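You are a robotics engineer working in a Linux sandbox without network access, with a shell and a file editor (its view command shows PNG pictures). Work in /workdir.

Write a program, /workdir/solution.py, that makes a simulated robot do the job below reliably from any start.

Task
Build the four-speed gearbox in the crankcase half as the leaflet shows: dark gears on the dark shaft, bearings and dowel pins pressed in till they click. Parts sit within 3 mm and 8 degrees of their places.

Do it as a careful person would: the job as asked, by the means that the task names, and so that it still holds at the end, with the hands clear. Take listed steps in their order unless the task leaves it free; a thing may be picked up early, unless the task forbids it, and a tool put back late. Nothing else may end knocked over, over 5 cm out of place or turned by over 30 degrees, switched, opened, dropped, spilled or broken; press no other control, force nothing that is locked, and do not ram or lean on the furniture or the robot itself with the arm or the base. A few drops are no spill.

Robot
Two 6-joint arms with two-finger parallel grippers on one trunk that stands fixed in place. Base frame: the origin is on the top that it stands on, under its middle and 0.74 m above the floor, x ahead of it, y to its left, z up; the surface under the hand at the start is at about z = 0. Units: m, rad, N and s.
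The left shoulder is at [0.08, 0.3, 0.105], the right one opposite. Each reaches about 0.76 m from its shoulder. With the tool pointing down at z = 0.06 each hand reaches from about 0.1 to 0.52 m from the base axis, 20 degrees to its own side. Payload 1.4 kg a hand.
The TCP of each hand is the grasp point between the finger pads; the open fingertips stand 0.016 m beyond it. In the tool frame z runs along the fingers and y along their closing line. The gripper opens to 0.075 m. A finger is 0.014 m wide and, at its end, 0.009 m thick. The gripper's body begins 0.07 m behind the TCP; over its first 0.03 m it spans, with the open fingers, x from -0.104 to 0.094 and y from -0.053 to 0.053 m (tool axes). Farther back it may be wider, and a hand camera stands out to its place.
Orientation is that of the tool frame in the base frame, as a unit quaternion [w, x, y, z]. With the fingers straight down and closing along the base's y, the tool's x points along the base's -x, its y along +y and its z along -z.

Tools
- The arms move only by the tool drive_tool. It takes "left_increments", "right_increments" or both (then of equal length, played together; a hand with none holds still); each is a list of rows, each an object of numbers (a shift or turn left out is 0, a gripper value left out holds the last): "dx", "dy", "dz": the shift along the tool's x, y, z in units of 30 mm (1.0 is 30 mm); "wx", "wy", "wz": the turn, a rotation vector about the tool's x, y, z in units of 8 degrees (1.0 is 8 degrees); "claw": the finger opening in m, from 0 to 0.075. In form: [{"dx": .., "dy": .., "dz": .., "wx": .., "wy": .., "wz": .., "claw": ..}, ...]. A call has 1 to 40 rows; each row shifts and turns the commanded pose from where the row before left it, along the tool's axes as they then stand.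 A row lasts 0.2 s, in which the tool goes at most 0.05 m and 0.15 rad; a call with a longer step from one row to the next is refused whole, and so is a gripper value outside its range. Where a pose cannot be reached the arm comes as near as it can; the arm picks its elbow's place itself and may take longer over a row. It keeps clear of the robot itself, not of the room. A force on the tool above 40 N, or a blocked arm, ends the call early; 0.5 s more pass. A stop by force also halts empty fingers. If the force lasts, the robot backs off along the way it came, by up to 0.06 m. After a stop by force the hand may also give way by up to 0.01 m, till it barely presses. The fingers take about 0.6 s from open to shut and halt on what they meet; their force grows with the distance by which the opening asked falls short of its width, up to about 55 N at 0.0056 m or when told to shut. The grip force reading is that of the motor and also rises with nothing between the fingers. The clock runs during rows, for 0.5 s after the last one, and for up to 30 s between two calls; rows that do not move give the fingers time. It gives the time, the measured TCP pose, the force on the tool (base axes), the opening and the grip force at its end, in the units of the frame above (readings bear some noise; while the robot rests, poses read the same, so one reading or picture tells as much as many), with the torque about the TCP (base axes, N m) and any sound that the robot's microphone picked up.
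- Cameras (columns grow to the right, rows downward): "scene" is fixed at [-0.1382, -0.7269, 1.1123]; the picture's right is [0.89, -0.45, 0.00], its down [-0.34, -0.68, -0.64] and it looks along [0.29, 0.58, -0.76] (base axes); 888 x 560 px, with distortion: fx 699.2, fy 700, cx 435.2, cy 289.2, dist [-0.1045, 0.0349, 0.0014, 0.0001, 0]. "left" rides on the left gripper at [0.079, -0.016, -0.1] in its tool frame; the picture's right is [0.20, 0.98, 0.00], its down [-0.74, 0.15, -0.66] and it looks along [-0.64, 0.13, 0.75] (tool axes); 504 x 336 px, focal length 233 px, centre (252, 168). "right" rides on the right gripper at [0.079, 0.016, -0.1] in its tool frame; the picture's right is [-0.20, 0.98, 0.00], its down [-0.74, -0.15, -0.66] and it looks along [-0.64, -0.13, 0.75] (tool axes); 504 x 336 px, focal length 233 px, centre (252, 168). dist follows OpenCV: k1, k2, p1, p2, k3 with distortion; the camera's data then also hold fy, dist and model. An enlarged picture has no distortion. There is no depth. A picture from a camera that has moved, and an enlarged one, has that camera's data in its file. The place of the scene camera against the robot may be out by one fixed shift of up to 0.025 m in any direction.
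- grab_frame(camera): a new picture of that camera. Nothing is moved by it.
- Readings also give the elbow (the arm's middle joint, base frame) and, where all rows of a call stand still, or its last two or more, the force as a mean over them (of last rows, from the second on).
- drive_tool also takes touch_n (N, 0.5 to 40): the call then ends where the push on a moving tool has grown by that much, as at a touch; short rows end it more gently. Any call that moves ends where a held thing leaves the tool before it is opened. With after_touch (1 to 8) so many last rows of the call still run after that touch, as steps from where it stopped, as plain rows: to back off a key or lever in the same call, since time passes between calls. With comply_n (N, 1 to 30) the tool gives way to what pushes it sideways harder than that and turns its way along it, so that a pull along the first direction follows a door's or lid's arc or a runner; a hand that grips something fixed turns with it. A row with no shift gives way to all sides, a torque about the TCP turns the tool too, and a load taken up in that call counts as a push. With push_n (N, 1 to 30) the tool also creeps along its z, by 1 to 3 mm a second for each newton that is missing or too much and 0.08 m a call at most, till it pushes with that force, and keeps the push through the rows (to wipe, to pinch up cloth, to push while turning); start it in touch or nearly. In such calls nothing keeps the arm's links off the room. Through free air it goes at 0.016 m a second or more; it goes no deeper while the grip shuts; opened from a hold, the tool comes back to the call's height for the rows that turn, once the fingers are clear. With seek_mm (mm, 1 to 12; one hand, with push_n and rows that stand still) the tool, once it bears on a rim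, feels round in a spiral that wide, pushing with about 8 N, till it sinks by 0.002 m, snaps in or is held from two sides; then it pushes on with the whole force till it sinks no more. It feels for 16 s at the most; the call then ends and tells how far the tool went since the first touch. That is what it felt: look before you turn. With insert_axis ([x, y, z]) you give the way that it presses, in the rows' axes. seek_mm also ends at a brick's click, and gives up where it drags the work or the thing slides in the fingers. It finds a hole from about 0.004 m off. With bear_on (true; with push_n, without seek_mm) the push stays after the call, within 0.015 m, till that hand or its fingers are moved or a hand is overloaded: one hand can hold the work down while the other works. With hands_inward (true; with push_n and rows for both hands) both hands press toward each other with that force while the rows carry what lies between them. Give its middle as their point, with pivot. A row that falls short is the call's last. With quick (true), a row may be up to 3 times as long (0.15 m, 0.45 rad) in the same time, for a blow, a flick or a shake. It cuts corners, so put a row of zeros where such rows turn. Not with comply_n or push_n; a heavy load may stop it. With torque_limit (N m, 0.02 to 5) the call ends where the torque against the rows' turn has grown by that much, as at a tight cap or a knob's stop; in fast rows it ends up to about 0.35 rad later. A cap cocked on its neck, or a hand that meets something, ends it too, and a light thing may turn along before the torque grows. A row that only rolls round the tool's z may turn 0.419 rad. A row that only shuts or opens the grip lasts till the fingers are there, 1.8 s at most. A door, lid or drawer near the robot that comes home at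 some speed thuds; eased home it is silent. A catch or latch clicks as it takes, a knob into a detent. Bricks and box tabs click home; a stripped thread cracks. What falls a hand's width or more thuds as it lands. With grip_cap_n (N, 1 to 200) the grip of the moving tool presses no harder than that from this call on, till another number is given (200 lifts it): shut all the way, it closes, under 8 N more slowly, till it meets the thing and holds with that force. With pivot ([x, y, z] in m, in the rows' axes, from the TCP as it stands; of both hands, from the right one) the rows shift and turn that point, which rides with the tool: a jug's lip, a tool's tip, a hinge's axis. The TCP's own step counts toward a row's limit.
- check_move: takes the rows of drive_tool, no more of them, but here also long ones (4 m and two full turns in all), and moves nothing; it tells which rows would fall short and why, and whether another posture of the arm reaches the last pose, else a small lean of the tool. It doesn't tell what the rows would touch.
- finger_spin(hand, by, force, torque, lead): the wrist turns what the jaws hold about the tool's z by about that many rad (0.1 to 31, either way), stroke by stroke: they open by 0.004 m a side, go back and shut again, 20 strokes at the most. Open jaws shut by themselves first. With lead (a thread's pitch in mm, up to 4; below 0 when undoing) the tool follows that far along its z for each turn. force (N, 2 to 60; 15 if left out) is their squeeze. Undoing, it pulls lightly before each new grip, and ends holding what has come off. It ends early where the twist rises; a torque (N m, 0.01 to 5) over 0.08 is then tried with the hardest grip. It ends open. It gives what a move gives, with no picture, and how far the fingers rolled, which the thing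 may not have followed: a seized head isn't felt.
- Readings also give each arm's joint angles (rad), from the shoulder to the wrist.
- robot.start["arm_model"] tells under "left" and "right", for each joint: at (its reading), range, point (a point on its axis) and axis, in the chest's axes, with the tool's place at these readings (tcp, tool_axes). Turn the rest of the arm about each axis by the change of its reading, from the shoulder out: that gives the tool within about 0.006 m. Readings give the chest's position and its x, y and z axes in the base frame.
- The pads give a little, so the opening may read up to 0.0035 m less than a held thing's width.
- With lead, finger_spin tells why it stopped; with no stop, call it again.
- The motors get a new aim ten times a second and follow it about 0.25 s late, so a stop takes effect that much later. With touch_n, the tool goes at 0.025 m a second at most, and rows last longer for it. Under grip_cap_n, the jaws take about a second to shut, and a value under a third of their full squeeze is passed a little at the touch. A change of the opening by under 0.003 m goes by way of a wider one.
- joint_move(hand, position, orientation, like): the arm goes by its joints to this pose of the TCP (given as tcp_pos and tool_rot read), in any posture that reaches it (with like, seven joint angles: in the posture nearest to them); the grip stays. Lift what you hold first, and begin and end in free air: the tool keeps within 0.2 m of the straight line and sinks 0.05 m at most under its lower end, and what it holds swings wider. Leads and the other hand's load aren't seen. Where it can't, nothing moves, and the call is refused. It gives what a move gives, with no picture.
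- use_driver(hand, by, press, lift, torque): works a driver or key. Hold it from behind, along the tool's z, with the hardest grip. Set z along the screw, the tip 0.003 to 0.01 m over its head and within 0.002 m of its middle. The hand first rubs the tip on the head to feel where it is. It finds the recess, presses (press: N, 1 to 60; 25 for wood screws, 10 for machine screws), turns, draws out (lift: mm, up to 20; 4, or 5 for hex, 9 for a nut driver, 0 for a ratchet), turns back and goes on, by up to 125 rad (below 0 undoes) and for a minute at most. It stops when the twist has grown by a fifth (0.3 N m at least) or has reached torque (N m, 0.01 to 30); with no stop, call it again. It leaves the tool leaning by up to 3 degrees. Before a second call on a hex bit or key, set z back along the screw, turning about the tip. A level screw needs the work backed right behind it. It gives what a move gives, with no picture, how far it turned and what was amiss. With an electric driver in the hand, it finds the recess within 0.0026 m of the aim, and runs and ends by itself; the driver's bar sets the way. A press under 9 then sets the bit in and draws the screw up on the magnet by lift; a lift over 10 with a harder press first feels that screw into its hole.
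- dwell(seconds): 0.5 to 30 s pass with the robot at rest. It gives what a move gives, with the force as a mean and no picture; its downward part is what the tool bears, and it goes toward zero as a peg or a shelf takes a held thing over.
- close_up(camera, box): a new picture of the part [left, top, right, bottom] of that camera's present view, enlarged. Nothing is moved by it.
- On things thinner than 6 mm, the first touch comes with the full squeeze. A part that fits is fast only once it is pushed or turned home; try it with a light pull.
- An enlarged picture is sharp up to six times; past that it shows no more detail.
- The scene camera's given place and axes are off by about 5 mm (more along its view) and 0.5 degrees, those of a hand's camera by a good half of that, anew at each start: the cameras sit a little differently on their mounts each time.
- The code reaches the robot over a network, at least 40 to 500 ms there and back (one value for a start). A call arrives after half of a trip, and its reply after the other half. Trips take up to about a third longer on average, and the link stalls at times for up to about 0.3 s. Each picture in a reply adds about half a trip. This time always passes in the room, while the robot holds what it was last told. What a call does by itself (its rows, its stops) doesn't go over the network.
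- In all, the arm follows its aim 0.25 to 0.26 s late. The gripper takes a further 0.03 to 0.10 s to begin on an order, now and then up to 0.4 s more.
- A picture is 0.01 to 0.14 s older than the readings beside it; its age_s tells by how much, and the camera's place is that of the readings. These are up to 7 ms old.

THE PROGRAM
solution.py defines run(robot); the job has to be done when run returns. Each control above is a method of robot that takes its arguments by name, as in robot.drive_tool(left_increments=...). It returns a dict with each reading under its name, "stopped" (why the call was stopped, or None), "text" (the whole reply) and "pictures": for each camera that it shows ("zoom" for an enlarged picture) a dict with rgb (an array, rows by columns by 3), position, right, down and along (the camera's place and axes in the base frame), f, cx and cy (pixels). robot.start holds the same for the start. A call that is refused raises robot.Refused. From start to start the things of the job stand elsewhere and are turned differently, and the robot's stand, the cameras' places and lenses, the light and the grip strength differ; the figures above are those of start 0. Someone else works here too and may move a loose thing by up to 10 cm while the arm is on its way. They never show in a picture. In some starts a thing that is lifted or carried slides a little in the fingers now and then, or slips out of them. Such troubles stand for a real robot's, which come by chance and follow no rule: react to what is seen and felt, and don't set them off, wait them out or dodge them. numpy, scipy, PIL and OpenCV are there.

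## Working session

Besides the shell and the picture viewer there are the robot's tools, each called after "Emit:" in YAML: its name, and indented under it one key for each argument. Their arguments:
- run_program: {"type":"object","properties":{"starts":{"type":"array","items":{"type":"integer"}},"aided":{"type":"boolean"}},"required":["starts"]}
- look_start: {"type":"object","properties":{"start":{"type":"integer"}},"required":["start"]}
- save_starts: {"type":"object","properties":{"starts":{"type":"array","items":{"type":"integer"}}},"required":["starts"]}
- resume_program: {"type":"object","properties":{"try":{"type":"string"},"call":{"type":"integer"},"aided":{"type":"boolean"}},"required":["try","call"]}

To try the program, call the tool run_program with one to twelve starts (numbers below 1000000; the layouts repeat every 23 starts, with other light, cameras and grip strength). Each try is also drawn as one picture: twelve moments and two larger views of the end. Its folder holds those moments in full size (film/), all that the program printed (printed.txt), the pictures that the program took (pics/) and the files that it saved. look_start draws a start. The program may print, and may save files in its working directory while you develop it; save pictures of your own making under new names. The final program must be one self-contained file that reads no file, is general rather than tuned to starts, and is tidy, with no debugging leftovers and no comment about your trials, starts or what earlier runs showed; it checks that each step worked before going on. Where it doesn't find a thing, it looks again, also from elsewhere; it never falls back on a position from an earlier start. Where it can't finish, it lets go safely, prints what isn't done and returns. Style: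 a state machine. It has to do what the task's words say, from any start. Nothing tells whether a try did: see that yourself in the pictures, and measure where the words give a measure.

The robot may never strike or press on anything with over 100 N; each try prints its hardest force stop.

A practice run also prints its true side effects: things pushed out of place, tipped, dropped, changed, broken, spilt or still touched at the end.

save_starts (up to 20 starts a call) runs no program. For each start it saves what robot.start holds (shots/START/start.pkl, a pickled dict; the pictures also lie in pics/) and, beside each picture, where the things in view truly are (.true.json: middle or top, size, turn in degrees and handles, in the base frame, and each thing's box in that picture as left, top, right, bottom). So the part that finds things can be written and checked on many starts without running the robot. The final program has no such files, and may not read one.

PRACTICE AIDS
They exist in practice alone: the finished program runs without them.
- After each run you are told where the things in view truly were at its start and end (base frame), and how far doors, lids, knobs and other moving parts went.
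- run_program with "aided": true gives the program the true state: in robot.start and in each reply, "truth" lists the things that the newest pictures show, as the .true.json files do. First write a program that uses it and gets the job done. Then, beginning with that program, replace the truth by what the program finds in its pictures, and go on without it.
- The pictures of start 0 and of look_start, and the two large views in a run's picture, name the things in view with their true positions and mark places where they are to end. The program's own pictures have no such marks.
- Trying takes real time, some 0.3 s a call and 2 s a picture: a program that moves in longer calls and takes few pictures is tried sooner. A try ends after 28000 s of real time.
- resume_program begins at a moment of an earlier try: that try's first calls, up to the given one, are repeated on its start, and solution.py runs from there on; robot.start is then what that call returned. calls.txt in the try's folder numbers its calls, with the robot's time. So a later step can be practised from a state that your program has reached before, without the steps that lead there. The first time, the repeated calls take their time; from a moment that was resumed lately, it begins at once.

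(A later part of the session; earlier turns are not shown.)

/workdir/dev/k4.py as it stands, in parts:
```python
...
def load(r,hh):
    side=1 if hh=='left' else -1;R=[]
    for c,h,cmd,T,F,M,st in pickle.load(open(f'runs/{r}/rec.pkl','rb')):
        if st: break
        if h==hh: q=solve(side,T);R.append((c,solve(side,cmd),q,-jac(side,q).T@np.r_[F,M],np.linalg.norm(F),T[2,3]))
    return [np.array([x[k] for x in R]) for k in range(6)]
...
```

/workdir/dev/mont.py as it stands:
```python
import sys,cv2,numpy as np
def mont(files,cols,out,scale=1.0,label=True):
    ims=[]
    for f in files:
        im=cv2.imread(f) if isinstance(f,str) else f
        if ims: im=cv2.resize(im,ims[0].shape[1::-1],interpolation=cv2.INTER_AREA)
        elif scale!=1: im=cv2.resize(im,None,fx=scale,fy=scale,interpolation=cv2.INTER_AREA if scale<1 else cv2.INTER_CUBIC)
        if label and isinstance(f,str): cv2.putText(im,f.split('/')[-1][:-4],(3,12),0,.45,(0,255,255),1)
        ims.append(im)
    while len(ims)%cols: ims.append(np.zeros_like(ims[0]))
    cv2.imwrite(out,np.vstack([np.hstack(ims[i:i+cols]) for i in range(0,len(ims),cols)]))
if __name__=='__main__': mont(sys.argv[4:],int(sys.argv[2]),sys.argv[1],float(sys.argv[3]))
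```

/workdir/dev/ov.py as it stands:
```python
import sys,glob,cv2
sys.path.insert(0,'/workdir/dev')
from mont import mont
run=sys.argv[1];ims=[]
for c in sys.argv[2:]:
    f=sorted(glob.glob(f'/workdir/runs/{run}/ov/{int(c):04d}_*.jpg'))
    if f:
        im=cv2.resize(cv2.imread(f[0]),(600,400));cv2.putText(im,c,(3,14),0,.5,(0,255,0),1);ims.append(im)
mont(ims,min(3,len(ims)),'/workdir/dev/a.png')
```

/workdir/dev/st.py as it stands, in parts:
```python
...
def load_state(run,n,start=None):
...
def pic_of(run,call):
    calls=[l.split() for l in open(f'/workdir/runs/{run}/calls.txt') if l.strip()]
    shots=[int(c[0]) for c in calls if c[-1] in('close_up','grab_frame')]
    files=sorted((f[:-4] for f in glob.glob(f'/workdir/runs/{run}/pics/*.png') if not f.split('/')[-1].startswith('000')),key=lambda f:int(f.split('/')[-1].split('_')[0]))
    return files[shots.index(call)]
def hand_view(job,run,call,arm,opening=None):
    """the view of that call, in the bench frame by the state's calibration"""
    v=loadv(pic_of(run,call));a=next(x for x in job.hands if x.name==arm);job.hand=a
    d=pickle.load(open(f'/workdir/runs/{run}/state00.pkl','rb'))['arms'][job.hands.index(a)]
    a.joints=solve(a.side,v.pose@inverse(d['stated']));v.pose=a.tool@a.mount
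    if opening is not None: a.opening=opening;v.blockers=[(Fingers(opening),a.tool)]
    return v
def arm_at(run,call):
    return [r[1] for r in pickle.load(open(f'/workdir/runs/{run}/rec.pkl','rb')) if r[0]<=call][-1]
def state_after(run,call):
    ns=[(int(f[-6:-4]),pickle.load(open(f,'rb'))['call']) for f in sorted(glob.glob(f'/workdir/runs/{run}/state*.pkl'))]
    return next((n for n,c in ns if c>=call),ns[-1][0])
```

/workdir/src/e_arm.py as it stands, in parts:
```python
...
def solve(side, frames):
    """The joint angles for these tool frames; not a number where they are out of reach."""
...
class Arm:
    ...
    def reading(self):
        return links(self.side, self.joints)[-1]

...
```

View /workdir/dev/b.png

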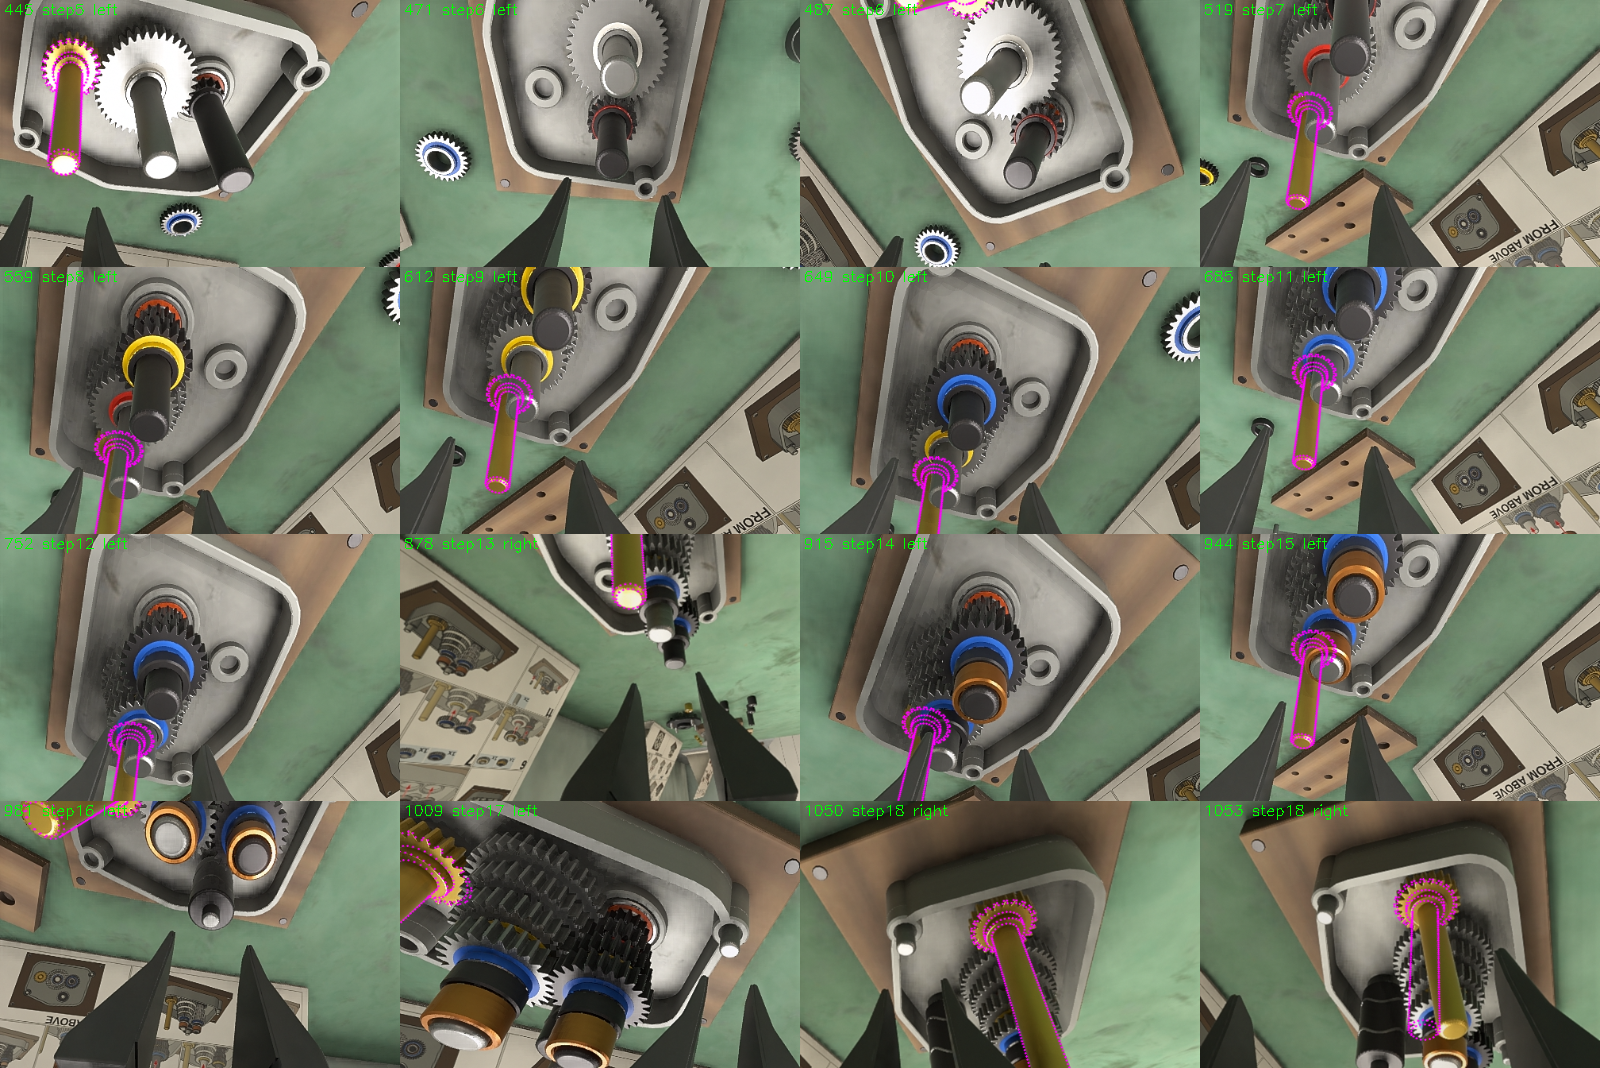

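View /workdir/dev/a.png

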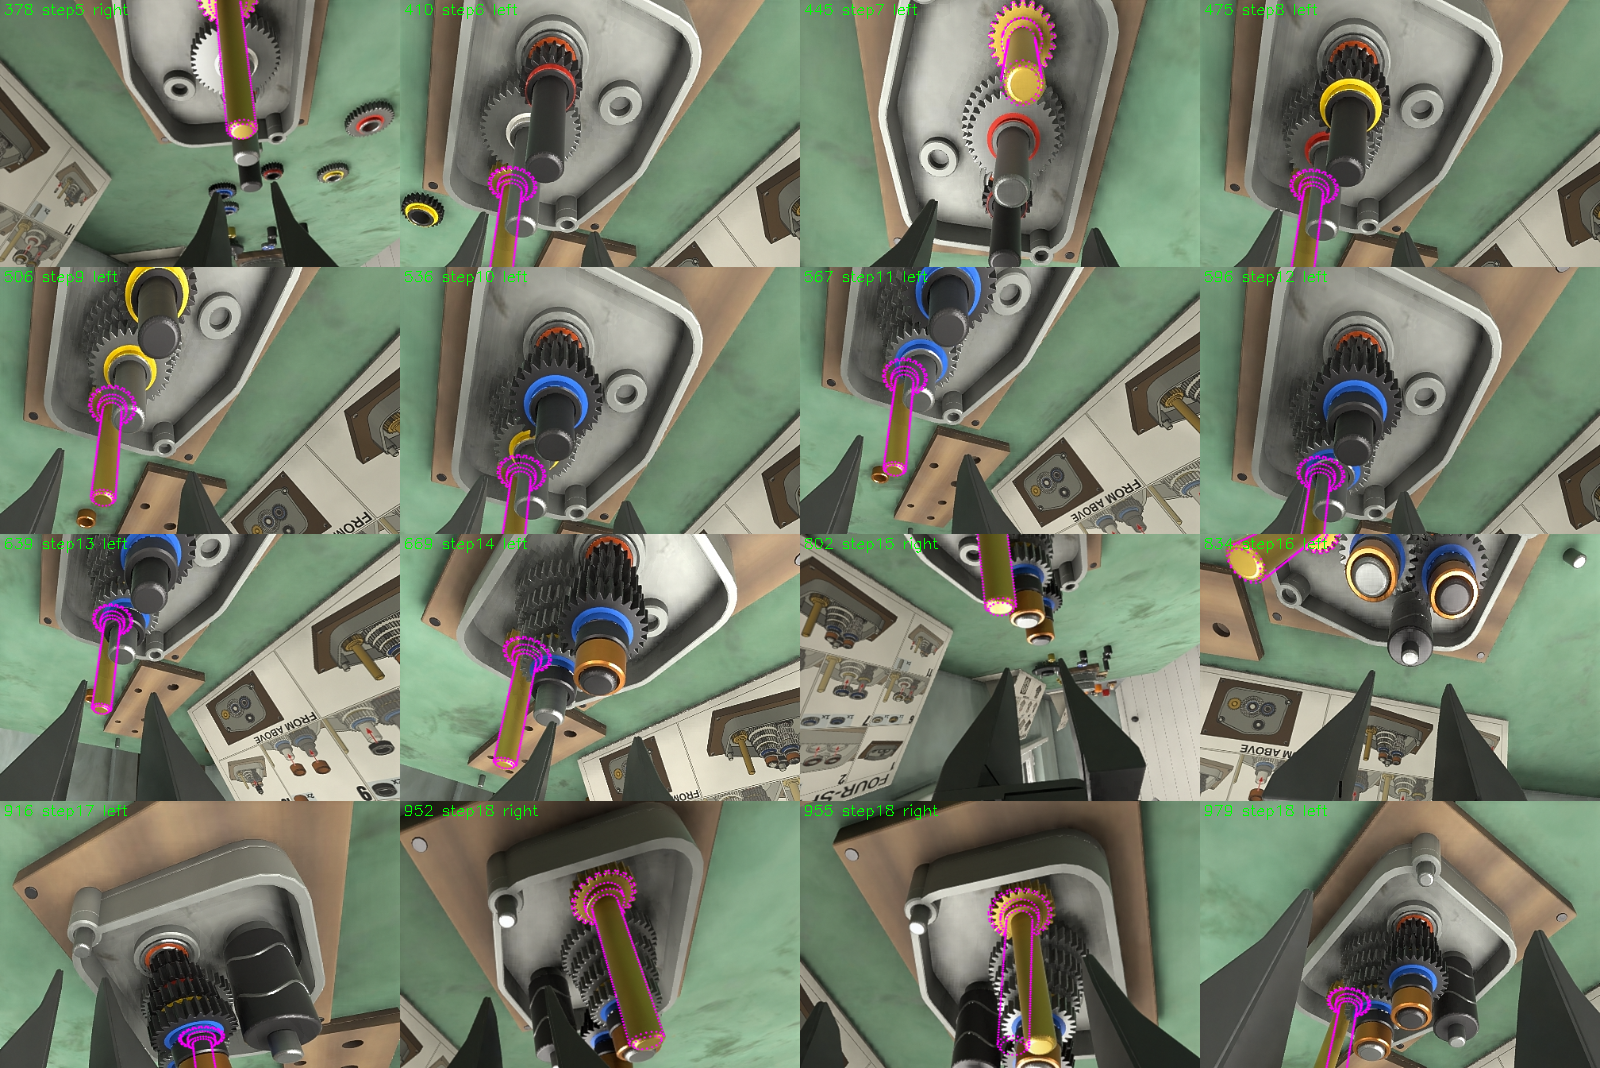

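```bash
cd /workdir && f(){ awk -v a=$2 -v b=$3 '$1>=a && $1<=b' runs/014_start$1/log.txt | grep -v "rival\|  \. \|TEXT\|detect . $" | cut -c1-170; }; echo S2; f 2 455 531 | head -70; echo S0; f 0 502 575 | head -40
```

```text
S2
 455  780.4   fit spacer ring q0.82 n108 d [-0.5  0.4  1.1] [-0.2  0.3 -7.7] at [ 349.3 -240.5   96.1] z [0.  0.4]
 455  780.4    truth [ 360. -257.  100.] tilt 0 z [ 95. 105.]
 455  780.4 CHOOSE ('spacer ring', 'counter')
 455  780.4   plan right  cost 12.8 tilt 38.0 spin -36.0 from [ 522.5 -663.8] 
 455  780.4 APPROACH 
 458  791.4   fit spacer ring q0.78 n143 d [ 4.6 -0.  -7. ] [  1.2   1.2 -11.9] at [ 527.2 -663.8   -7. ] z [ 1.2 -1.3]
 459  791.4    truth [ 535. -679.    5.] tilt 0 z [ 0. 10.]
 459  791.4 GRASP 
 460  794.0   centre True 0 [-0.1 -0.8] h 2.7
 462  795.5   fit spacer ring q0.03 n113 d [ 0.1  0.4 -0.5] [-0.   0.  -0.1] at [ 526.7 -664.3   -0.5] z [0. 0.]
 462  795.5   EXC Unseen('the part between the fingers') ['grasp:1929']
 462  795.5 RECOVER 
 466  800.8 CHOOSE ('spacer ring', 'counter')
 466  800.8   plan right  cost 14.3 tilt 42.0 spin -60.0 from [ 526.7 -664.7] 
 466  800.8 APPROACH 
 469  808.2   fit spacer ring q0.80 n139 d [ -8.2   6.4 -16.9] [  0.1   3.3 -47.9] at [ 518.5 -658.3  -16.9] z [ 2.7 -1.8]
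 470  808.2    truth [ 535. -679.    5.] tilt 0 z [ 0. 10.]
 470  808.2 GRASP 
 478  818.1   centre False 7 [4.  0.6] h 6.9
 480  819.6   fit spacer ring q0.02 n137 d [ 0.2 -1.   2.4] [0.  0.1 0. ] at [ 525.2 -664.3    2.4] z [ 0.  -0.1]
 480  819.6   EXC Unseen('the part between the fingers') ['grasp:1929']
 480  819.6 RECOVER 
 484  825.2 CHOOSE ('spacer ring', 'counter')
 484  825.2   plan right  cost 14.0 tilt 42.0 spin -12.0 from [ 525.  -663.3] 
 484  825.2 APPROACH 
 487  833.9   fit spacer ring q0.28 n138 d [ 5.5 -2.2 17.4] [ 1.7 -1.4 -1.6] at [ 530.5 -665.5   17.4] z [-2.2  0.3]
 487  833.9    truth [ 535. -679.    5.] tilt 0 z [ 0. 10.]
 487  833.9 SEARCH 
 499  867.3   detect 1 spacer ring [ 522. -664.] 67
 501  867.3   case [ 349.5 -281.3    0. ] card [ 497.3 -214.4    0. ] missing []
 501  867.3    spacer ring [ 522. -664.] 67; bronze bush [ 229. -404.] 116; bronze bush [ 120. -403.] 100; shift drum [ 207. -505.] 112; dowel pin [ 172. -628.] 40; dowel
 501  867.3 CHOOSE ('spacer ring', 'counter')
 501  867.3   plan right  cost 13.8 tilt 42.0 spin -12.0 from [ 522.5 -663.8] 
 501  867.3 APPROACH 
 504  899.1   fit spacer ring q0.76 n108 d [11.1 -0.4 20.7] [ 0.5 -2.5  2.4] at [ 533.7 -664.1   20.7] z [-2.4 -0.8]
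 505  899.1    truth [ 535. -679.    5.] tilt 0 z [ 0. 10.]
 505  899.1 GRASP 
 508  903.6   centre True 2 [1.5 1.1] h 3.2
 510  905.1   fit spacer ring q0.81 n135 d [ 1.5 -4.2  4.6] [-0.2 -0.3 -1.7] at [ 527.7 -669.7    4.6] z [-0.3  0.1]
 516  912.3   centre True 6 [-0.1  0.1] h 0.2
 519  915.1   fit spacer ring q0.81 n114 d [-2.2  0.4 -0.6] [ 0.1 -0.2  0.5] at [ 524.5 -667.9    1.1] z [ 0.8 -1. ]
 519  915.1   hold [ 8.2  0.1 18.3] [-38.5  -1.7] w 24.3 
 519  915.1 CARRY 
 521  921.3   fit Case q0.92 n73 d [-0.5  2.  -4.1] [ 0.3 -0.2 -0.1] at [ 349.  -279.4   -4.1] z [-0.2 -0.3]
 521  921.3   EXC Unseen('the case') ['carry:2006']
 521  921.3 RECOVER 
 524  925.8 CARRY 
 526  929.3   fit Case q0.85 n78 d [-1.7  1.1 -2.7] [-0.3  0.4 -0.4] at [ 347.8 -280.2   -2.7] z [0.4 0.2]
 526  929.3   EXC Unseen('the case') ['carry:2006']
 526  929.3 RECOVER 
 529  933.9 CARRY 
 531  939.2   fit Case q0.92 n64 d [-0.3 -1.8 -3.1] [ 0.4  0.  -0.1] at [ 349.3 -283.1   -3.1] z [ 0.  -0.4]
 531  939.2   EXC Unseen('the case') ['carry:2006']
 531  939.2 RECOVER 
S0
 502  912.9   fit blue bright gear q0.77 n210 d [-1.  -0.2  1.3] [-0.1  0.4  0. ] at [377.7 124.3  81.3] z [ 0.1 -0.4]
 502  912.9    truth [359. 102.  88.] tilt 0 z [80. 95.]
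 502  912.9 CHOOSE ('spacer ring', 'main')
 502  912.9   plan left  cost 6.4 tilt 15.0 spin -72.0 from [ 224.8 -127.6] 
 502  912.9 APPROACH 
 505  922.8   fit spacer ring q0.57 n153 d [ -3.3 -11.9  -3.1] [0.6 0.3 5.7] at [ 221.5 -139.5   -3.1] z [ 0.3 -0.5]
 505  922.8    truth [175. -56.   5.] tilt 0 z [ 0. 10.]
 505  922.8 SEARCH 
 508  935.4   detect 2 spacer ring [ 223. -130.] 119; spacer ring [ 269. -234.] 105
 510  944.9   detect 1 bronze bush [ 220. -134.] 103; bronze bush [ 149. -123.] 62
 512  952.3   detect 1 bronze bush [ 147. -120.] 110; bronze bush [ 220. -132.] 106
 537 1009.9   detect 1 spacer ring [ 148. -120.] 113
 549 1044.1   detect 1 bronze bush [ 218. -133.] 101
 564 1083.7   case [378.7 124.5   0. ] card [554.7 110.5   0. ] missing ['bronze bush']
 564 1083.7    spacer ring [ 263. -232.] 127; spacer ring [ 223. -130.] 119; shift drum [511. 213.] 148; dowel pin [523.  50.] 40; dowel pin [ 586. -232.] 36
 564 1083.7 CHOOSE ('spacer ring', 'main')
 564 1083.7   plan left  cost 6.4 tilt 15.0 spin -72.0 from [ 222.9 -129.7] 
 564 1083.7 APPROACH 
 567 1094.5   fit spacer ring q0.57 n154 d [-1.  -7.8 -1.2] [ 0.4  0.2 21.8] at [ 221.9 -137.5   -1.2] z [ 0.2 -0.4]
 567 1094.5    truth [175. -56.   5.] tilt 0 z [ 0. 10.]
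 567 1094.5 SEARCH 
 570 1107.0   detect 2 bronze bush [ 149. -120.] 122; spacer ring [ 223. -130.] 120; spacer ring [ 269. -234.] 96
 572 1116.9   detect 1 spacer ring [ 267. -235.] 98; spacer ring [196. -36.] 61
 572 1116.9   case [378.7 124.5   0. ] card [554.7 110.5   0. ] missing []
 572 1116.9    spacer ring [ 263. -232.] 127; spacer ring [196. -36.] 61; bronze bush [ 149. -120.] 122; bronze bush [ 220. -132.] 118; shift drum [511. 213.] 148; dowel 
 572 1116.9 CHOOSE ('spacer ring', 'main')
 573 1126.9   plan left  cost 6.3 tilt 15.0 spin -72.0 from [196.4 -35.8] 
 573 1126.9 APPROACH 
```

```bash
cd /workdir && for s in 5 8 9; do python3 dev/ins.py 014_start$s | cut -c1-330; done; cat src/c_vision.py
```

```text
014_start5
 SEARCH
64 (bearing, main) l c6 t15 s6 [-1.1 0.3 -4.9]F1 h4.1 PRESS click10 T0[0 9]
99 (bearing, counter) r c9 t-10 s7 [0.2 0.2 -3.5]F1 h5.5 PRESS EXC@143:PRESS'stopped in row 4 (right hand): the arm was blocke T0[26 35] PRESS EXC@162:PRESS'stopped in row 4 (right hand): the arm was blocke T0[26 35] PRESS EXC@183:PRESS'stopped in row 4 (right hand): the arm was blocke T0[26 35]
189 (main shaft, main) r c3 t30 EXC@205:GRASP'the part has slipped out') ['grip:988', 'send:159
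209 (main shaft, main) SEARCH
268 (main shaft, main) r RELAY LYING c9 t122 SET_DOWN
297 (main shaft, main) l LYING c3 t-54 s0 [-0.6 -0.5 -4.4]F0 h4.5 T0[26 122]
341 (counter shaft, counter) r c2 t25 s0 [0.9 2.4 0.6]F1 [1.8 3.8 0.5]F2 [-0.7 -0.3 -6. ]F-3 h0.6 T0[26 122]
407 (white bright, counter) l c8 t15 SEARCH
470 (white bright, counter) l c8 t15 s18 [0.3 0. -1.4]F0 [0.1 -0.4 -1.5]F-1 s18 [-1.1 0.1 -5.4]F-3 h19.2 T0[35 50]
511 (kick shaft, kick) r c1 t20 EXC@526:GRASP'the part has slipped out') ['grip:988', 'send:159
530 (kick shaft, kick) SEARCH
588 (kick shaft, kick) l RELAY LYING c10 t139 SET_DOWN
617 (kick shaft, kick) r LYING c4 t-63 s0 [-3.7 -2.2 -1.4]F-1 [-3.7 -2.2 -2.4]F-0 [-0.5 0.5 2. ]F-2 [-0.8 0.1 0.9]F-2 [1.5 0.9 5.4]F-2 [1.3 0.8 3. ]F-2 s0 [-0. -0.8 -3.3]F-2 h2.5 T0[26 135]
705 (red dark, main) l c7 t15 s0 [-1. -0.3 -6.3]F-1 h0.5 T0[50 65]
741 (red bright, counter) l c7 t15 s0 [-0.5 -1.1 -6.9]F-2 h0.0 T0[50 65]
767 (yellow dark, main) l c5 t15 s0 [-0.8 -0.6 -6. ]F-2 h0.9 T0[65 80]
795 (yellow bright, counter) l c5 t10 s0 [-0.1 0.2 -4.3]F-2 h0.2 T0[65 80]
833 (blue dark, main) SEARCH RETIRE
014_start8
 SEARCH
58 (bearing, main) r c5 t5 SET_DOWN
82 (bearing, main) r c5 t5 SET_DOWN
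106 (bearing, main) r c5 t5 s7 [-0.2 1. -3.9]F2 h5.1 PRESS click10 T0[26 35]
140 (bearing, counter) r c6 t0 s7 [-0.3 -0.5 -3.8]F3 h5.2 PRESS click10 T0[26 35]
173 (main shaft, main) r c0 t15 s0 [-0.6 -0.5 -8.3]F-3 h-0.2 T0[26 122]
197 (counter shaft, counter) r c1 t15 EXC@213:GRASP'the part has slipped out') ['grip:988', 'send:159
217 (counter shaft, counter) SEARCH
270 (counter shaft, counter) l LYING cinf t90 RETIRE
014_start9
 SEARCH
71 (bearing, main) l c5 t5 EXC@85:GRASP'the part has slipped out') ['grip:988', 'send:159
89 (bearing, main) l c6 t0 s8 [-0.2 0.7 -2.8]F3 h6.2 PRESS click10 T0[26 35]
125 (bearing, counter) SEARCH
183 (bearing, counter) l c5 t10 s7 [-0.1 0.3 -2.4]F1 h6.6 PRESS T0[26 35]
215 (main shaft, main) l LYING c4 t-54 SEARCH
277 (main shaft, main) r RELAY LYING c9 t112 SEARCH
339 (main shaft, main) l c2 t30 EXC@362:GRASP'the part has slipped out') ['grip:988', 'send:159
366 (main shaft, main) SEARCH
424 (main shaft, main) l c2 t30 s0 [-1.5 -0.9 -3.7]F0 h5.6 T81[32 70]
475 (counter shaft, counter) l LYING cinf t90 RETIRE
# ---------------------------------------------------------------- fitting shapes to pictures

class View:
    """A picture, its lens, the pose of its camera and what hides things from it."""
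    DIRECTIONS = 12

    def __init__(self, picture):
        left, _, right = np.linalg.svd(np.array([picture[key] for key in ("right", "down", "along")], float).T)
        self.pose = pose(picture["position"], left @ right)
        self.focal = np.array([picture["f"], picture.get("fy", picture["f"])], float)
        self.centre = np.array([picture["cx"], picture["cy"]]) - 0.5
        self.distortion = picture.get("dist")
        self.rgb = np.asarray(picture["rgb"], np.float32)
        self.size = np.array(self.rgb.shape[1::-1])
        self.blockers = []
        self.cache = {}

    @property
    def eye(self):
        return self.pose[:3, 3]

    def distort(self, plane):
        if self.distortion is None:
            return plane
        k1, k2, p1, p2, k3 = self.distortion
        x, y = np.clip(plane[..., 0], -1.3, 1.3), np.clip(plane[..., 1], -1.3, 1.3)
        r2 = x * x + y * y
        gain = 1 + r2 * (k1 + r2 * (k2 + r2 * k3))
        return np.stack([x * gain + 2 * p1 * x * y + p2 * (r2 + 2 * x * x),
                         y * gain + p1 * (r2 + 2 * y * y) + 2 * p2 * x * y], -1)

    def project(self, points):
        local = apply(inverse(self.pose), points)
        return self.distort(local[..., :2] / np.maximum(local[..., 2:], 1e-4)) * self.focal + self.centre

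    def on_plane(self, pixels, height):
        """Where the rays through these pixels meet a level plane."""
        wanted = (np.asarray(pixels, float) - self.centre) / self.focal
        plane = wanted
        for _ in range(6):
            plane = plane + wanted - self.distort(plane)
        rays = np.concatenate([plane, np.ones_like(plane[..., :1])], -1) @ self.pose[:3, :3].T
        return self.eye + rays * (height - self.eye[2]) / np.minimum(rays[..., 2:], -1e-3)

    def scale(self, point):
        """Pixels to a metre at this point."""
        return self.focal[0] / max((point - self.eye) @ self.pose[:3, 2], 0.02)

    def contains(self, pixels, border=2):
        return np.all((pixels >= border) & (pixels < self.size - border - 1), axis=-1)

    def sees(self, points):
        clear = self.contains(self.project(points))
        for shape, frame in self.blockers:
            back = inverse(frame)
            clear &= ~shape.hides(apply(back, points), apply(back, self.eye), 0.7 * MM)
        return clear

    def gradients(self, shrink=1):
        """Colour gradients along x and y and the local brightness, as seven channels."""
        if ("gradients", shrink) not in self.cache:
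            image = self.rgb
            if shrink > 1:
                image = cv2.resize(image, None, fx=1 / shrink, fy=1 / shrink, interpolation=cv2.INTER_AREA)
            image = cv2.GaussianBlur(image, (0, 0), 0.8)
            grey = image.mean(2, keepdims=True)
            image = grey + 2 * (image - grey)
            level = cv2.GaussianBlur(grey, (0, 0), 2.5) + 40
            self.cache["gradients", shrink] = (cv2.Sobel(image, -1, 1, 0, scale=1 / 8),
                                               cv2.Sobel(image, -1, 0, 1, scale=1 / 8), level)
        return self.cache["gradients", shrink]

    def edge_maps(self, shrink):
        """For each direction, how surely an edge with that normal runs by each pixel."""
        if ("maps", shrink) not in self.cache:
            gx, gy, level = self.gradients(shrink)
            xx, xy, yy = (gx * gx).mean(2), (gx * gy).mean(2), (gy * gy).mean(2)
            size = np.sqrt(xx + yy)
            normal = 0.5 * np.arctan2(2 * xy, xx - yy)
            strength = edge_strength(size / level) * np.clip(size / (cv2.dilate(size, np.ones((3, 3))) + 1e-6), 0, 1) ** 3
            maps = []
            for k in range(self.DIRECTIONS):
                match = strength * np.maximum(np.cos(2 * (normal - k * np.pi / self.DIRECTIONS)), 0) ** 3
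                maps.append(cv2.GaussianBlur(cv2.dilate(match.astype(np.float32), np.ones((2, 2))), (0, 0), 0.6))
            self.cache["maps", shrink] = np.array(maps)
        return self.cache["maps", shrink]

    def tinted(self, points, tint):
        """For rows of points, how far the colour at each lies within a tint's ranges."""
        if tint not in self.cache:
            red, green, blue = np.moveaxis(np.log(cv2.GaussianBlur(self.rgb, (0, 0), 0.7) + 12), -1, 0)
            a, b = red - green, blue - green
            self.cache[tint] = ((a > tint[0]) & (a < tint[1]) & (b > tint[2]) & (b < tint[3])).astype(np.float32)
        return sample(self.cache[tint], self.project(points))


def edge_strength(contrast):
    return contrast ** 2 / (contrast ** 2 + 0.018 ** 2)


def sample(image, pixels):
    pixels = pixels.astype(np.float32)
    return cv2.remap(image, pixels[..., 0], pixels[..., 1], cv2.INTER_LINEAR, borderMode=cv2.BORDER_REPLICATE)


def visible_edges(view, shape, frame):
    """The points and directions of the shape's edges that the view shows, in the shape's frame."""
    points, tangents = shape.edges(apply(inverse(frame), view.eye))
    keep = view.sees(apply(frame, points))
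    return points[keep], tangents[keep]


def image_edges(view, frame, points, tangents):
    pixels = view.project(apply(frame, points))
    along = unit(view.project(apply(frame, points + 0.1 * MM * tangents)) - pixels)
    return pixels, np.stack([-along[:, 1], along[:, 0]], 1)


def nearest_edges(view, pixels, normals, reach):
    """Across each outline point, the offset to the likeliest edge and that edge's strength."""
    gx, gy, level = view.gradients()
    steps = np.arange(-np.ceil(2 * reach) - 2, np.ceil(2 * reach) + 3)
    line = pixels[:, None] + steps[None, :, None] * normals[:, None]
    gx, gy, nx, ny = sample(gx, line), sample(gy, line), normals[:, 0, None, None], normals[:, 1, None, None]
    across = np.sqrt(((gx * nx + gy * ny) ** 2).mean(2))
    along = np.sqrt(((gy * nx - gx * ny) ** 2).mean(2))
    before, middle, after = across[:, :-2], across[:, 1:-1], across[:, 2:]
    contrast = middle / sample(level, line)[:, 1:-1]
    strength = edge_strength(contrast) * (middle ** 2 / (middle ** 2 + along[:, 1:-1] ** 2 + 1e-9)) ** 3
    strength *= (middle >= before) & (middle > after)
    offset = steps[1:-1] + np.clip(0.5 * (before - after) / np.minimum(before + after - 2 * middle, -1e-6), -0.5, 0.5)
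    best = np.argmax(strength * contrast ** 0.3 * np.exp(-0.5 * (offset / reach) ** 2), axis=1)
    rows = np.arange(len(pixels))
    return offset[rows, best], strength[rows, best]


@dataclass
class Fit:
    """A shape's pose, the share of its visible outline found there, and how well the pose is fixed."""
    frame: np.ndarray
    quality: float = 0.0
    count: int = 0
    information: np.ndarray = None


def refine(views, shape, frame, spread, reach, prior=None):
    """Moves a shape until its outline lies on the pictures' edges; spread is the prior's uncertainty."""
    prior = frame if prior is None else prior
    stiffness = np.diag(1 / np.asarray(spread, float) ** 2)
    result = Fit(frame)
    for number, width in enumerate(np.r_[np.geomspace(max(reach, 1.2), 1.2, 6), 1.2, 1.2]):
        if number % 3 == 0:
            outlines = [(view, *visible_edges(view, shape, frame)) for view in views]
            outlines = [outline for outline in outlines if len(outline[1]) >= 8]
            if not outlines:
                return result
        slopes, offsets, strengths = [], [], []
        for view, points, tangents in outlines:
            pixels, normals = image_edges(view, frame, points, tangents)
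            offset, strength = nearest_edges(view, pixels, normals, width)
            world = apply(frame, points)
            shift = np.stack([((view.project(world + 1e-5 * axis) - pixels) * normals).sum(1) / 1e-5
                              for axis in frame[:3, :3].T], 1)
            slopes.append(np.hstack([shift, np.cross(points, shift)]))
            offsets.append(offset)
            strengths.append(strength * view.contains(pixels))
        slope, offset, strength = np.vstack(slopes), np.concatenate(offsets), np.concatenate(strengths)
        step, pull = np.zeros(6), stiffness @ twist_between(frame, prior)
        for _ in range(3):
            weight = strength / (1 + ((offset - slope @ step) / width) ** 2) ** 2 / width ** 2
            information = slope.T @ (weight[:, None] * slope) * min(1.0, 80 / len(offset))
            push = slope.T @ (weight * offset) * min(1.0, 80 / len(offset))
            step = np.linalg.solve(information + stiffness, push + pull)
        frame = nudged(frame, step)
        quality = np.mean(strength * np.exp(-0.5 * ((offset - slope @ step) / 1.2) ** 2))
        result = Fit(frame, float(quality), len(offset), information)
    return result


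def slide(view, shape, frame, radius, count, level=False):
    """Slides the outline over the picture by up to radius (m), across the view or level; the best scores and frames."""
    points, tangents = visible_edges(view, shape, frame)
    if len(points) < 12:
        return []
    middle = apply(frame, shape.middle)
    scale = view.scale(middle)
    shrink = int(np.clip(round(scale * shape.grain), 1, 4))
    every = max(1, len(points) // 150)
    pixels, normals = image_edges(view, frame, points[::every], tangents[::every])
    maps = view.edge_maps(shrink)
    span = int(np.ceil(radius * scale / shrink))
    bins = np.rint(np.arctan2(normals[:, 1], normals[:, 0]) / np.pi * view.DIRECTIONS).astype(int) % view.DIRECTIONS
    total = np.zeros((2 * span + 1, 2 * span + 1), np.float32)
    for (x, y), k in zip(((pixels + 0.5) / shrink + 0.5).astype(int).tolist(), bins.tolist()):
        x0, y0 = max(x - span, 0), max(y - span, 0)
        patch = maps[k, y0:y + span + 1, x0:x + span + 1]
        x0, y0 = x0 - x + span, y0 - y + span
        total[y0:y0 + patch.shape[0], x0:x0 + patch.shape[1]] += patch
    rows, columns = np.nonzero(total >= cv2.dilate(total, np.ones((5, 5))))
    hits = []
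    for index in np.argsort(-total[rows, columns])[:count]:
        shift = np.array([columns[index] - span, rows[index] - span]) * shrink
        move = view.on_plane(view.project(middle) + shift, middle[2]) - middle if level \
            else view.pose[:3, :2] @ shift / scale
        hits.append((total[rows[index], columns[index]] / len(pixels), pose(move) @ frame))
    return hits


def variants(view, shape, frame, angle, share):
    """The frame, also tipped toward the camera and spun by an angle, and nearer or farther by a share."""
    middle, steps = apply(frame, shape.middle), (0, -1, 1)
    return [pose(middle + (middle - view.eye) * share * far, rotation(view.pose[:3, 0] * angle * tip))
            @ pose(-middle) @ frame @ about(2, angle * spin) for far in steps for tip in steps for spin in steps]


def locate(view, shape, frame, spread, radius, tries=3, level=False, starts=None):
    """Finds a shape within radius (m) of a frame or of other starts, whichever way its teeth stand."""
    spins = np.arange(4) * np.pi / 2 / shape.teeth if shape.teeth else [0.0]
    hits = [hit for start in starts or [frame] for spin in spins
            for hit in slide(view, shape, start @ about(2, spin), radius, tries, level)]
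    hits.sort(key=lambda hit: -hit[0])
    reach = 2.0 * np.clip(round(view.scale(apply(frame, shape.middle)) * shape.grain), 1, 4)
    fits = [refine([view], shape, start, spread, reach, frame @ about(2, twist_between(frame, start)[5]))
            for _, start in hits[:tries]]
    best = max(fits, key=lambda fit: fit.quality, default=Fit(frame))
    if best.quality > 0.35 and not level:
        prior = frame @ about(2, twist_between(frame, best.frame)[5])
        best = max(best, refine([view], shape, best.frame, spread, 1.5 * reach, prior), key=lambda fit: fit.quality)
    return best
```

```bash
cd /workdir/dev && python3 ov.py 014_start2 458 462 469 480 487 504 510 519 521
```

```text
(no output)
```

View /workdir/dev/a.png

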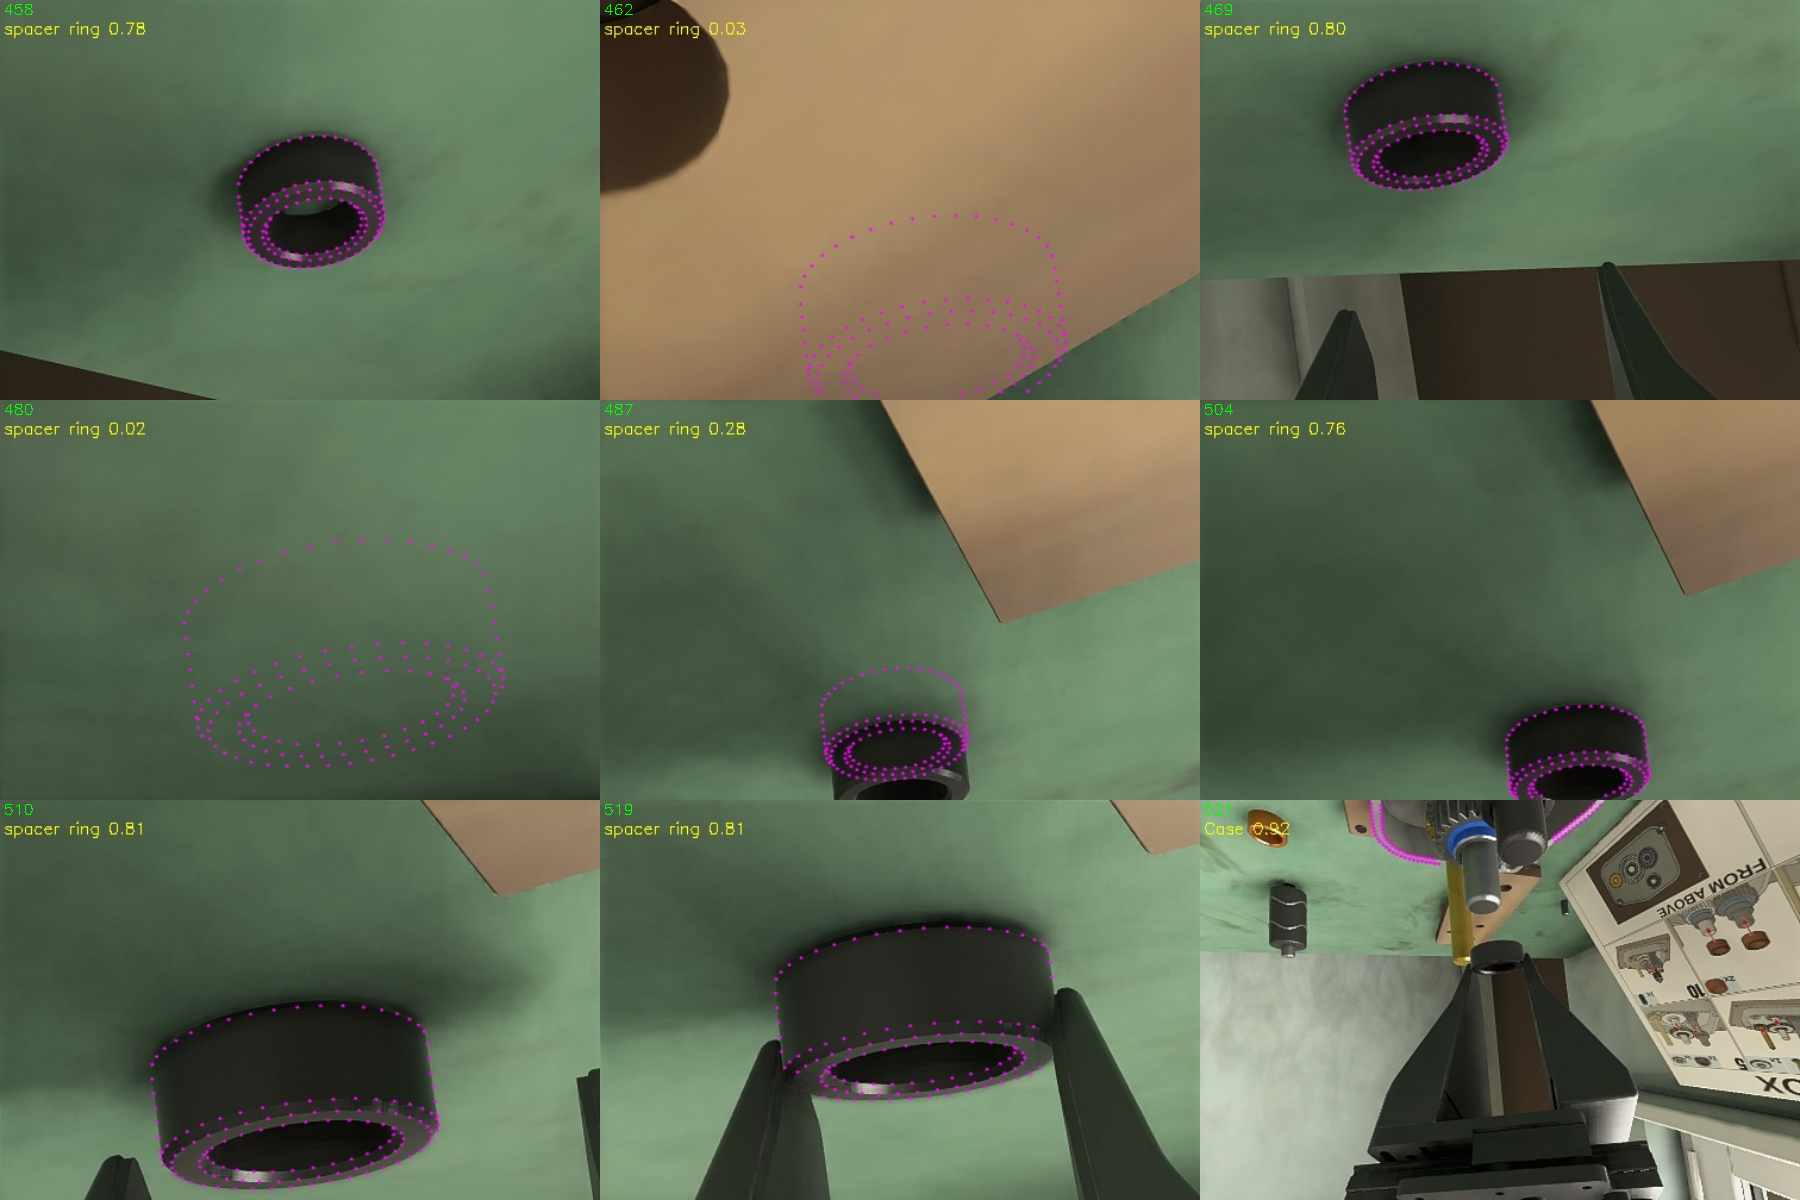

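```bash
cd /workdir/dev && cat > t6.py <<'EOF'
from st import *
run=sys.argv[1];a,b=int(sys.argv[2]),int(sys.argv[3]);job=load_state(run,state_after(run,a)-1)
rec={r[0]:r for r in pickle.load(open(f'/workdir/runs/{run}/rec.pkl','rb'))}
calls={int(l.split()[0]):l.split()[-1] for l in open(f'/workdir/runs/{run}/calls.txt') if l.strip()}
for c in range(a,b+1):
    arm=arm_at(run,c);h=next(x for x in job.hands if x.name==arm)
    if c in rec:
        _,hn,cmd,P,F,T,st=rec[c];q=solve(h.side,P)
        print(c,hn[0],(P[:3,3]*1000).round(1),'q',np.degrees(q).round(1),'lead',((solve(h.side,cmd)-q)*1000).round(),'F',F,st or '')
    elif calls.get(c) in('close_up','grab_frame'):
        v=hand_view(job,run,c,arm);print(c,'  pic',(h.reading[:3,3]*1000).round(1),'q',np.degrees(h.joints).round(1),'age',json.load(open(pic_of(run,c)+'.json')).get('age_s'))
    else: print(c,calls.get(c))
EOF
python3 t6.py 014_start2 456 487
```

```text
456 joint_move
457 r [ 533.5 -662.3   50.4] q [-37.2  63.3  28.4  55.4  89.9  -3.1] lead [ 2. 25.  2. -1.  2. 11.] F [0.9, 0.0, 0.2] 
458   pic [ 533.3 -662.5   50.3] q [-37.2  64.   27.   56.3  90.   -3.1] age 0.113
459 check_move
460 r [ 538.1 -661.9   19.4] q [-36.8  69.7  22.3  57.2  90.3  -2.8] lead [  7.  -8.  39. -43.  10.  12.] F [0.4, -0.7, 0.1] 
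461 r [ 541.2 -663.5   28.4] q [-36.8  64.7  30.9  51.2  90.2  -2.8] lead [ 7. 28. 10. -9. 11. 12.] F [-5.1, 3.0, 2.2] 
462   pic [ 538.  -661.4   21.8] q [-36.8  65.3  30.7  52.1  90.2  -2.7] age 0.106
463 r [ 538.3 -661.2   17.9] q [-36.8  65.6  30.9  51.8  90.2  -2.8] lead [  6.  12.   9. -19.  11.  12.] F [-3.8, 1.7, -0.1] 
464 r [ 536.8 -659.7   16.4] q [-36.8  64.4  33.7  50.4  90.3  -2.7] lead [  6.  34. -39.   6.  10.  11.] F [-3.1, 3.2, 0.0] 
465 r [ 537.2 -658.8   32. ] q [-36.6  62.7  33.9  50.9  90.5  -2.6] lead [  4.  -7. -22.  22.   7.   8.] F [-0.4, -0.6, -0.7] 
466 joint_move
467 joint_move
468 r [ 535.6 -655.1   12.3] q [-33.2  67.2  29.2  54.5 107.5  18.8] lead [  3. -22. -10.  -8.  13.   7.] F [3.9, -2.5, 0.6] 
469   pic [ 536.4 -656.1   13.6] q [-33.3  67.5  28.4  54.7 107.4  18.8] age 0.114
470 check_move
471 r [ 537.3 -656.2   16.6] q [-33.1  62.7  37.9  47.9 107.9  18.7] lead [  5.  31. -26.  27.  20.  11.] F [-3.1, 1.4, 3.8] 
472 r [ 532.3 -655.4   10. ] q [-33.1  62.8  38.9  48.  108.7  18.8] lead [  3.  32. -21.  20.  13.  -3.] F [-2.8, 1.9, -0.7] 
473 r [ 532.7 -655.9    7.4] q [-33.1  63.5  38.1  48.4 108.7  18.7] lead [  4.  13.  13. -19.   3.   1.] F [-3.5, 1.5, -0.6] 
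474 r [ 532.3 -655.8    7.2] q [-33.1  63.3  38.5  48.2 108.8  18.8] lead [  4.  26. -10.   5.   2.  -3.] F [-3.2, 1.2, -0.6] 
475 r [ 532.2 -655.4    6.3] q [-33.1  63.4  38.5  48.2 108.6  18.7] lead [ 3. 24. -3.  1.  5.  1.] F [-3.0, 1.9, -0.9] 
476 r [ 532.1 -655.2    6.2] q [-33.1  63.3  38.7  48.1 108.6  18.7] lead [ 3. 28. -7.  4.  2. -1.] F [-1.9, 0.7, -0.1] 
477 r [ 533.5 -655.8    5.8] q [-33.1  64.1  37.3  48.8 108.6  18.7] lead [  3.  15.  23. -10.   2.  -1.] F [-2.8, 2.9, 2.2] 
478 r [ 535.8 -657.5    7.1] q [-33.1  65.5  34.3  50.2 108.7  18.7] lead [  3.   1.  50. -24.   1.  -0.] F [-1.1, 1.2, 0.3] 
479 r [ 532.4 -656.4    5.4] q [-33.2  63.5  38.5  47.9 108.6  18.8] lead [  0.  26.  11. -18. -11.   2.] F [-2.3, 2.5, 4.3] 
480   pic [ 532.  -656.9    5.8] q [-33.3  63.7  38.1  48.3 108.6  18.8] age 0.112
481 r [ 532.4 -656.4    5.4] q [-33.2  63.5  38.5  47.9 108.6  18.8] lead [  0.  26.  11. -18. -11.   2.] F [-2.2, 1.9, 4.2] 
482 r [ 530.9 -656.6    5.9] q [-33.2  63.4  38.6  48.1 109.   18.7] lead [  0.  28.   9. -22. -17.   4.] F [-4.2, 2.5, 5.8] 
483 r [ 529.8 -655.    10.8] q [-33.1  62.5  39.3  48.4 109.1  18.6] lead [  4. -19. -29.  25.  10.   2.] F [0.0, -0.1, -0.9] 
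484 joint_move
485 joint_move
486 r [ 533.5 -663.9   31.2] q [-40.   65.6  28.3  55.5  74.9 -25.1] lead [ -1.  20.  28. -12.  -1. -14.] F [0.6, 0.0, 1.4] 
487   pic [ 532.1 -662.9   26.9] q [-40.   66.   28.2  55.8  74.9 -25.1] age 0.124
```

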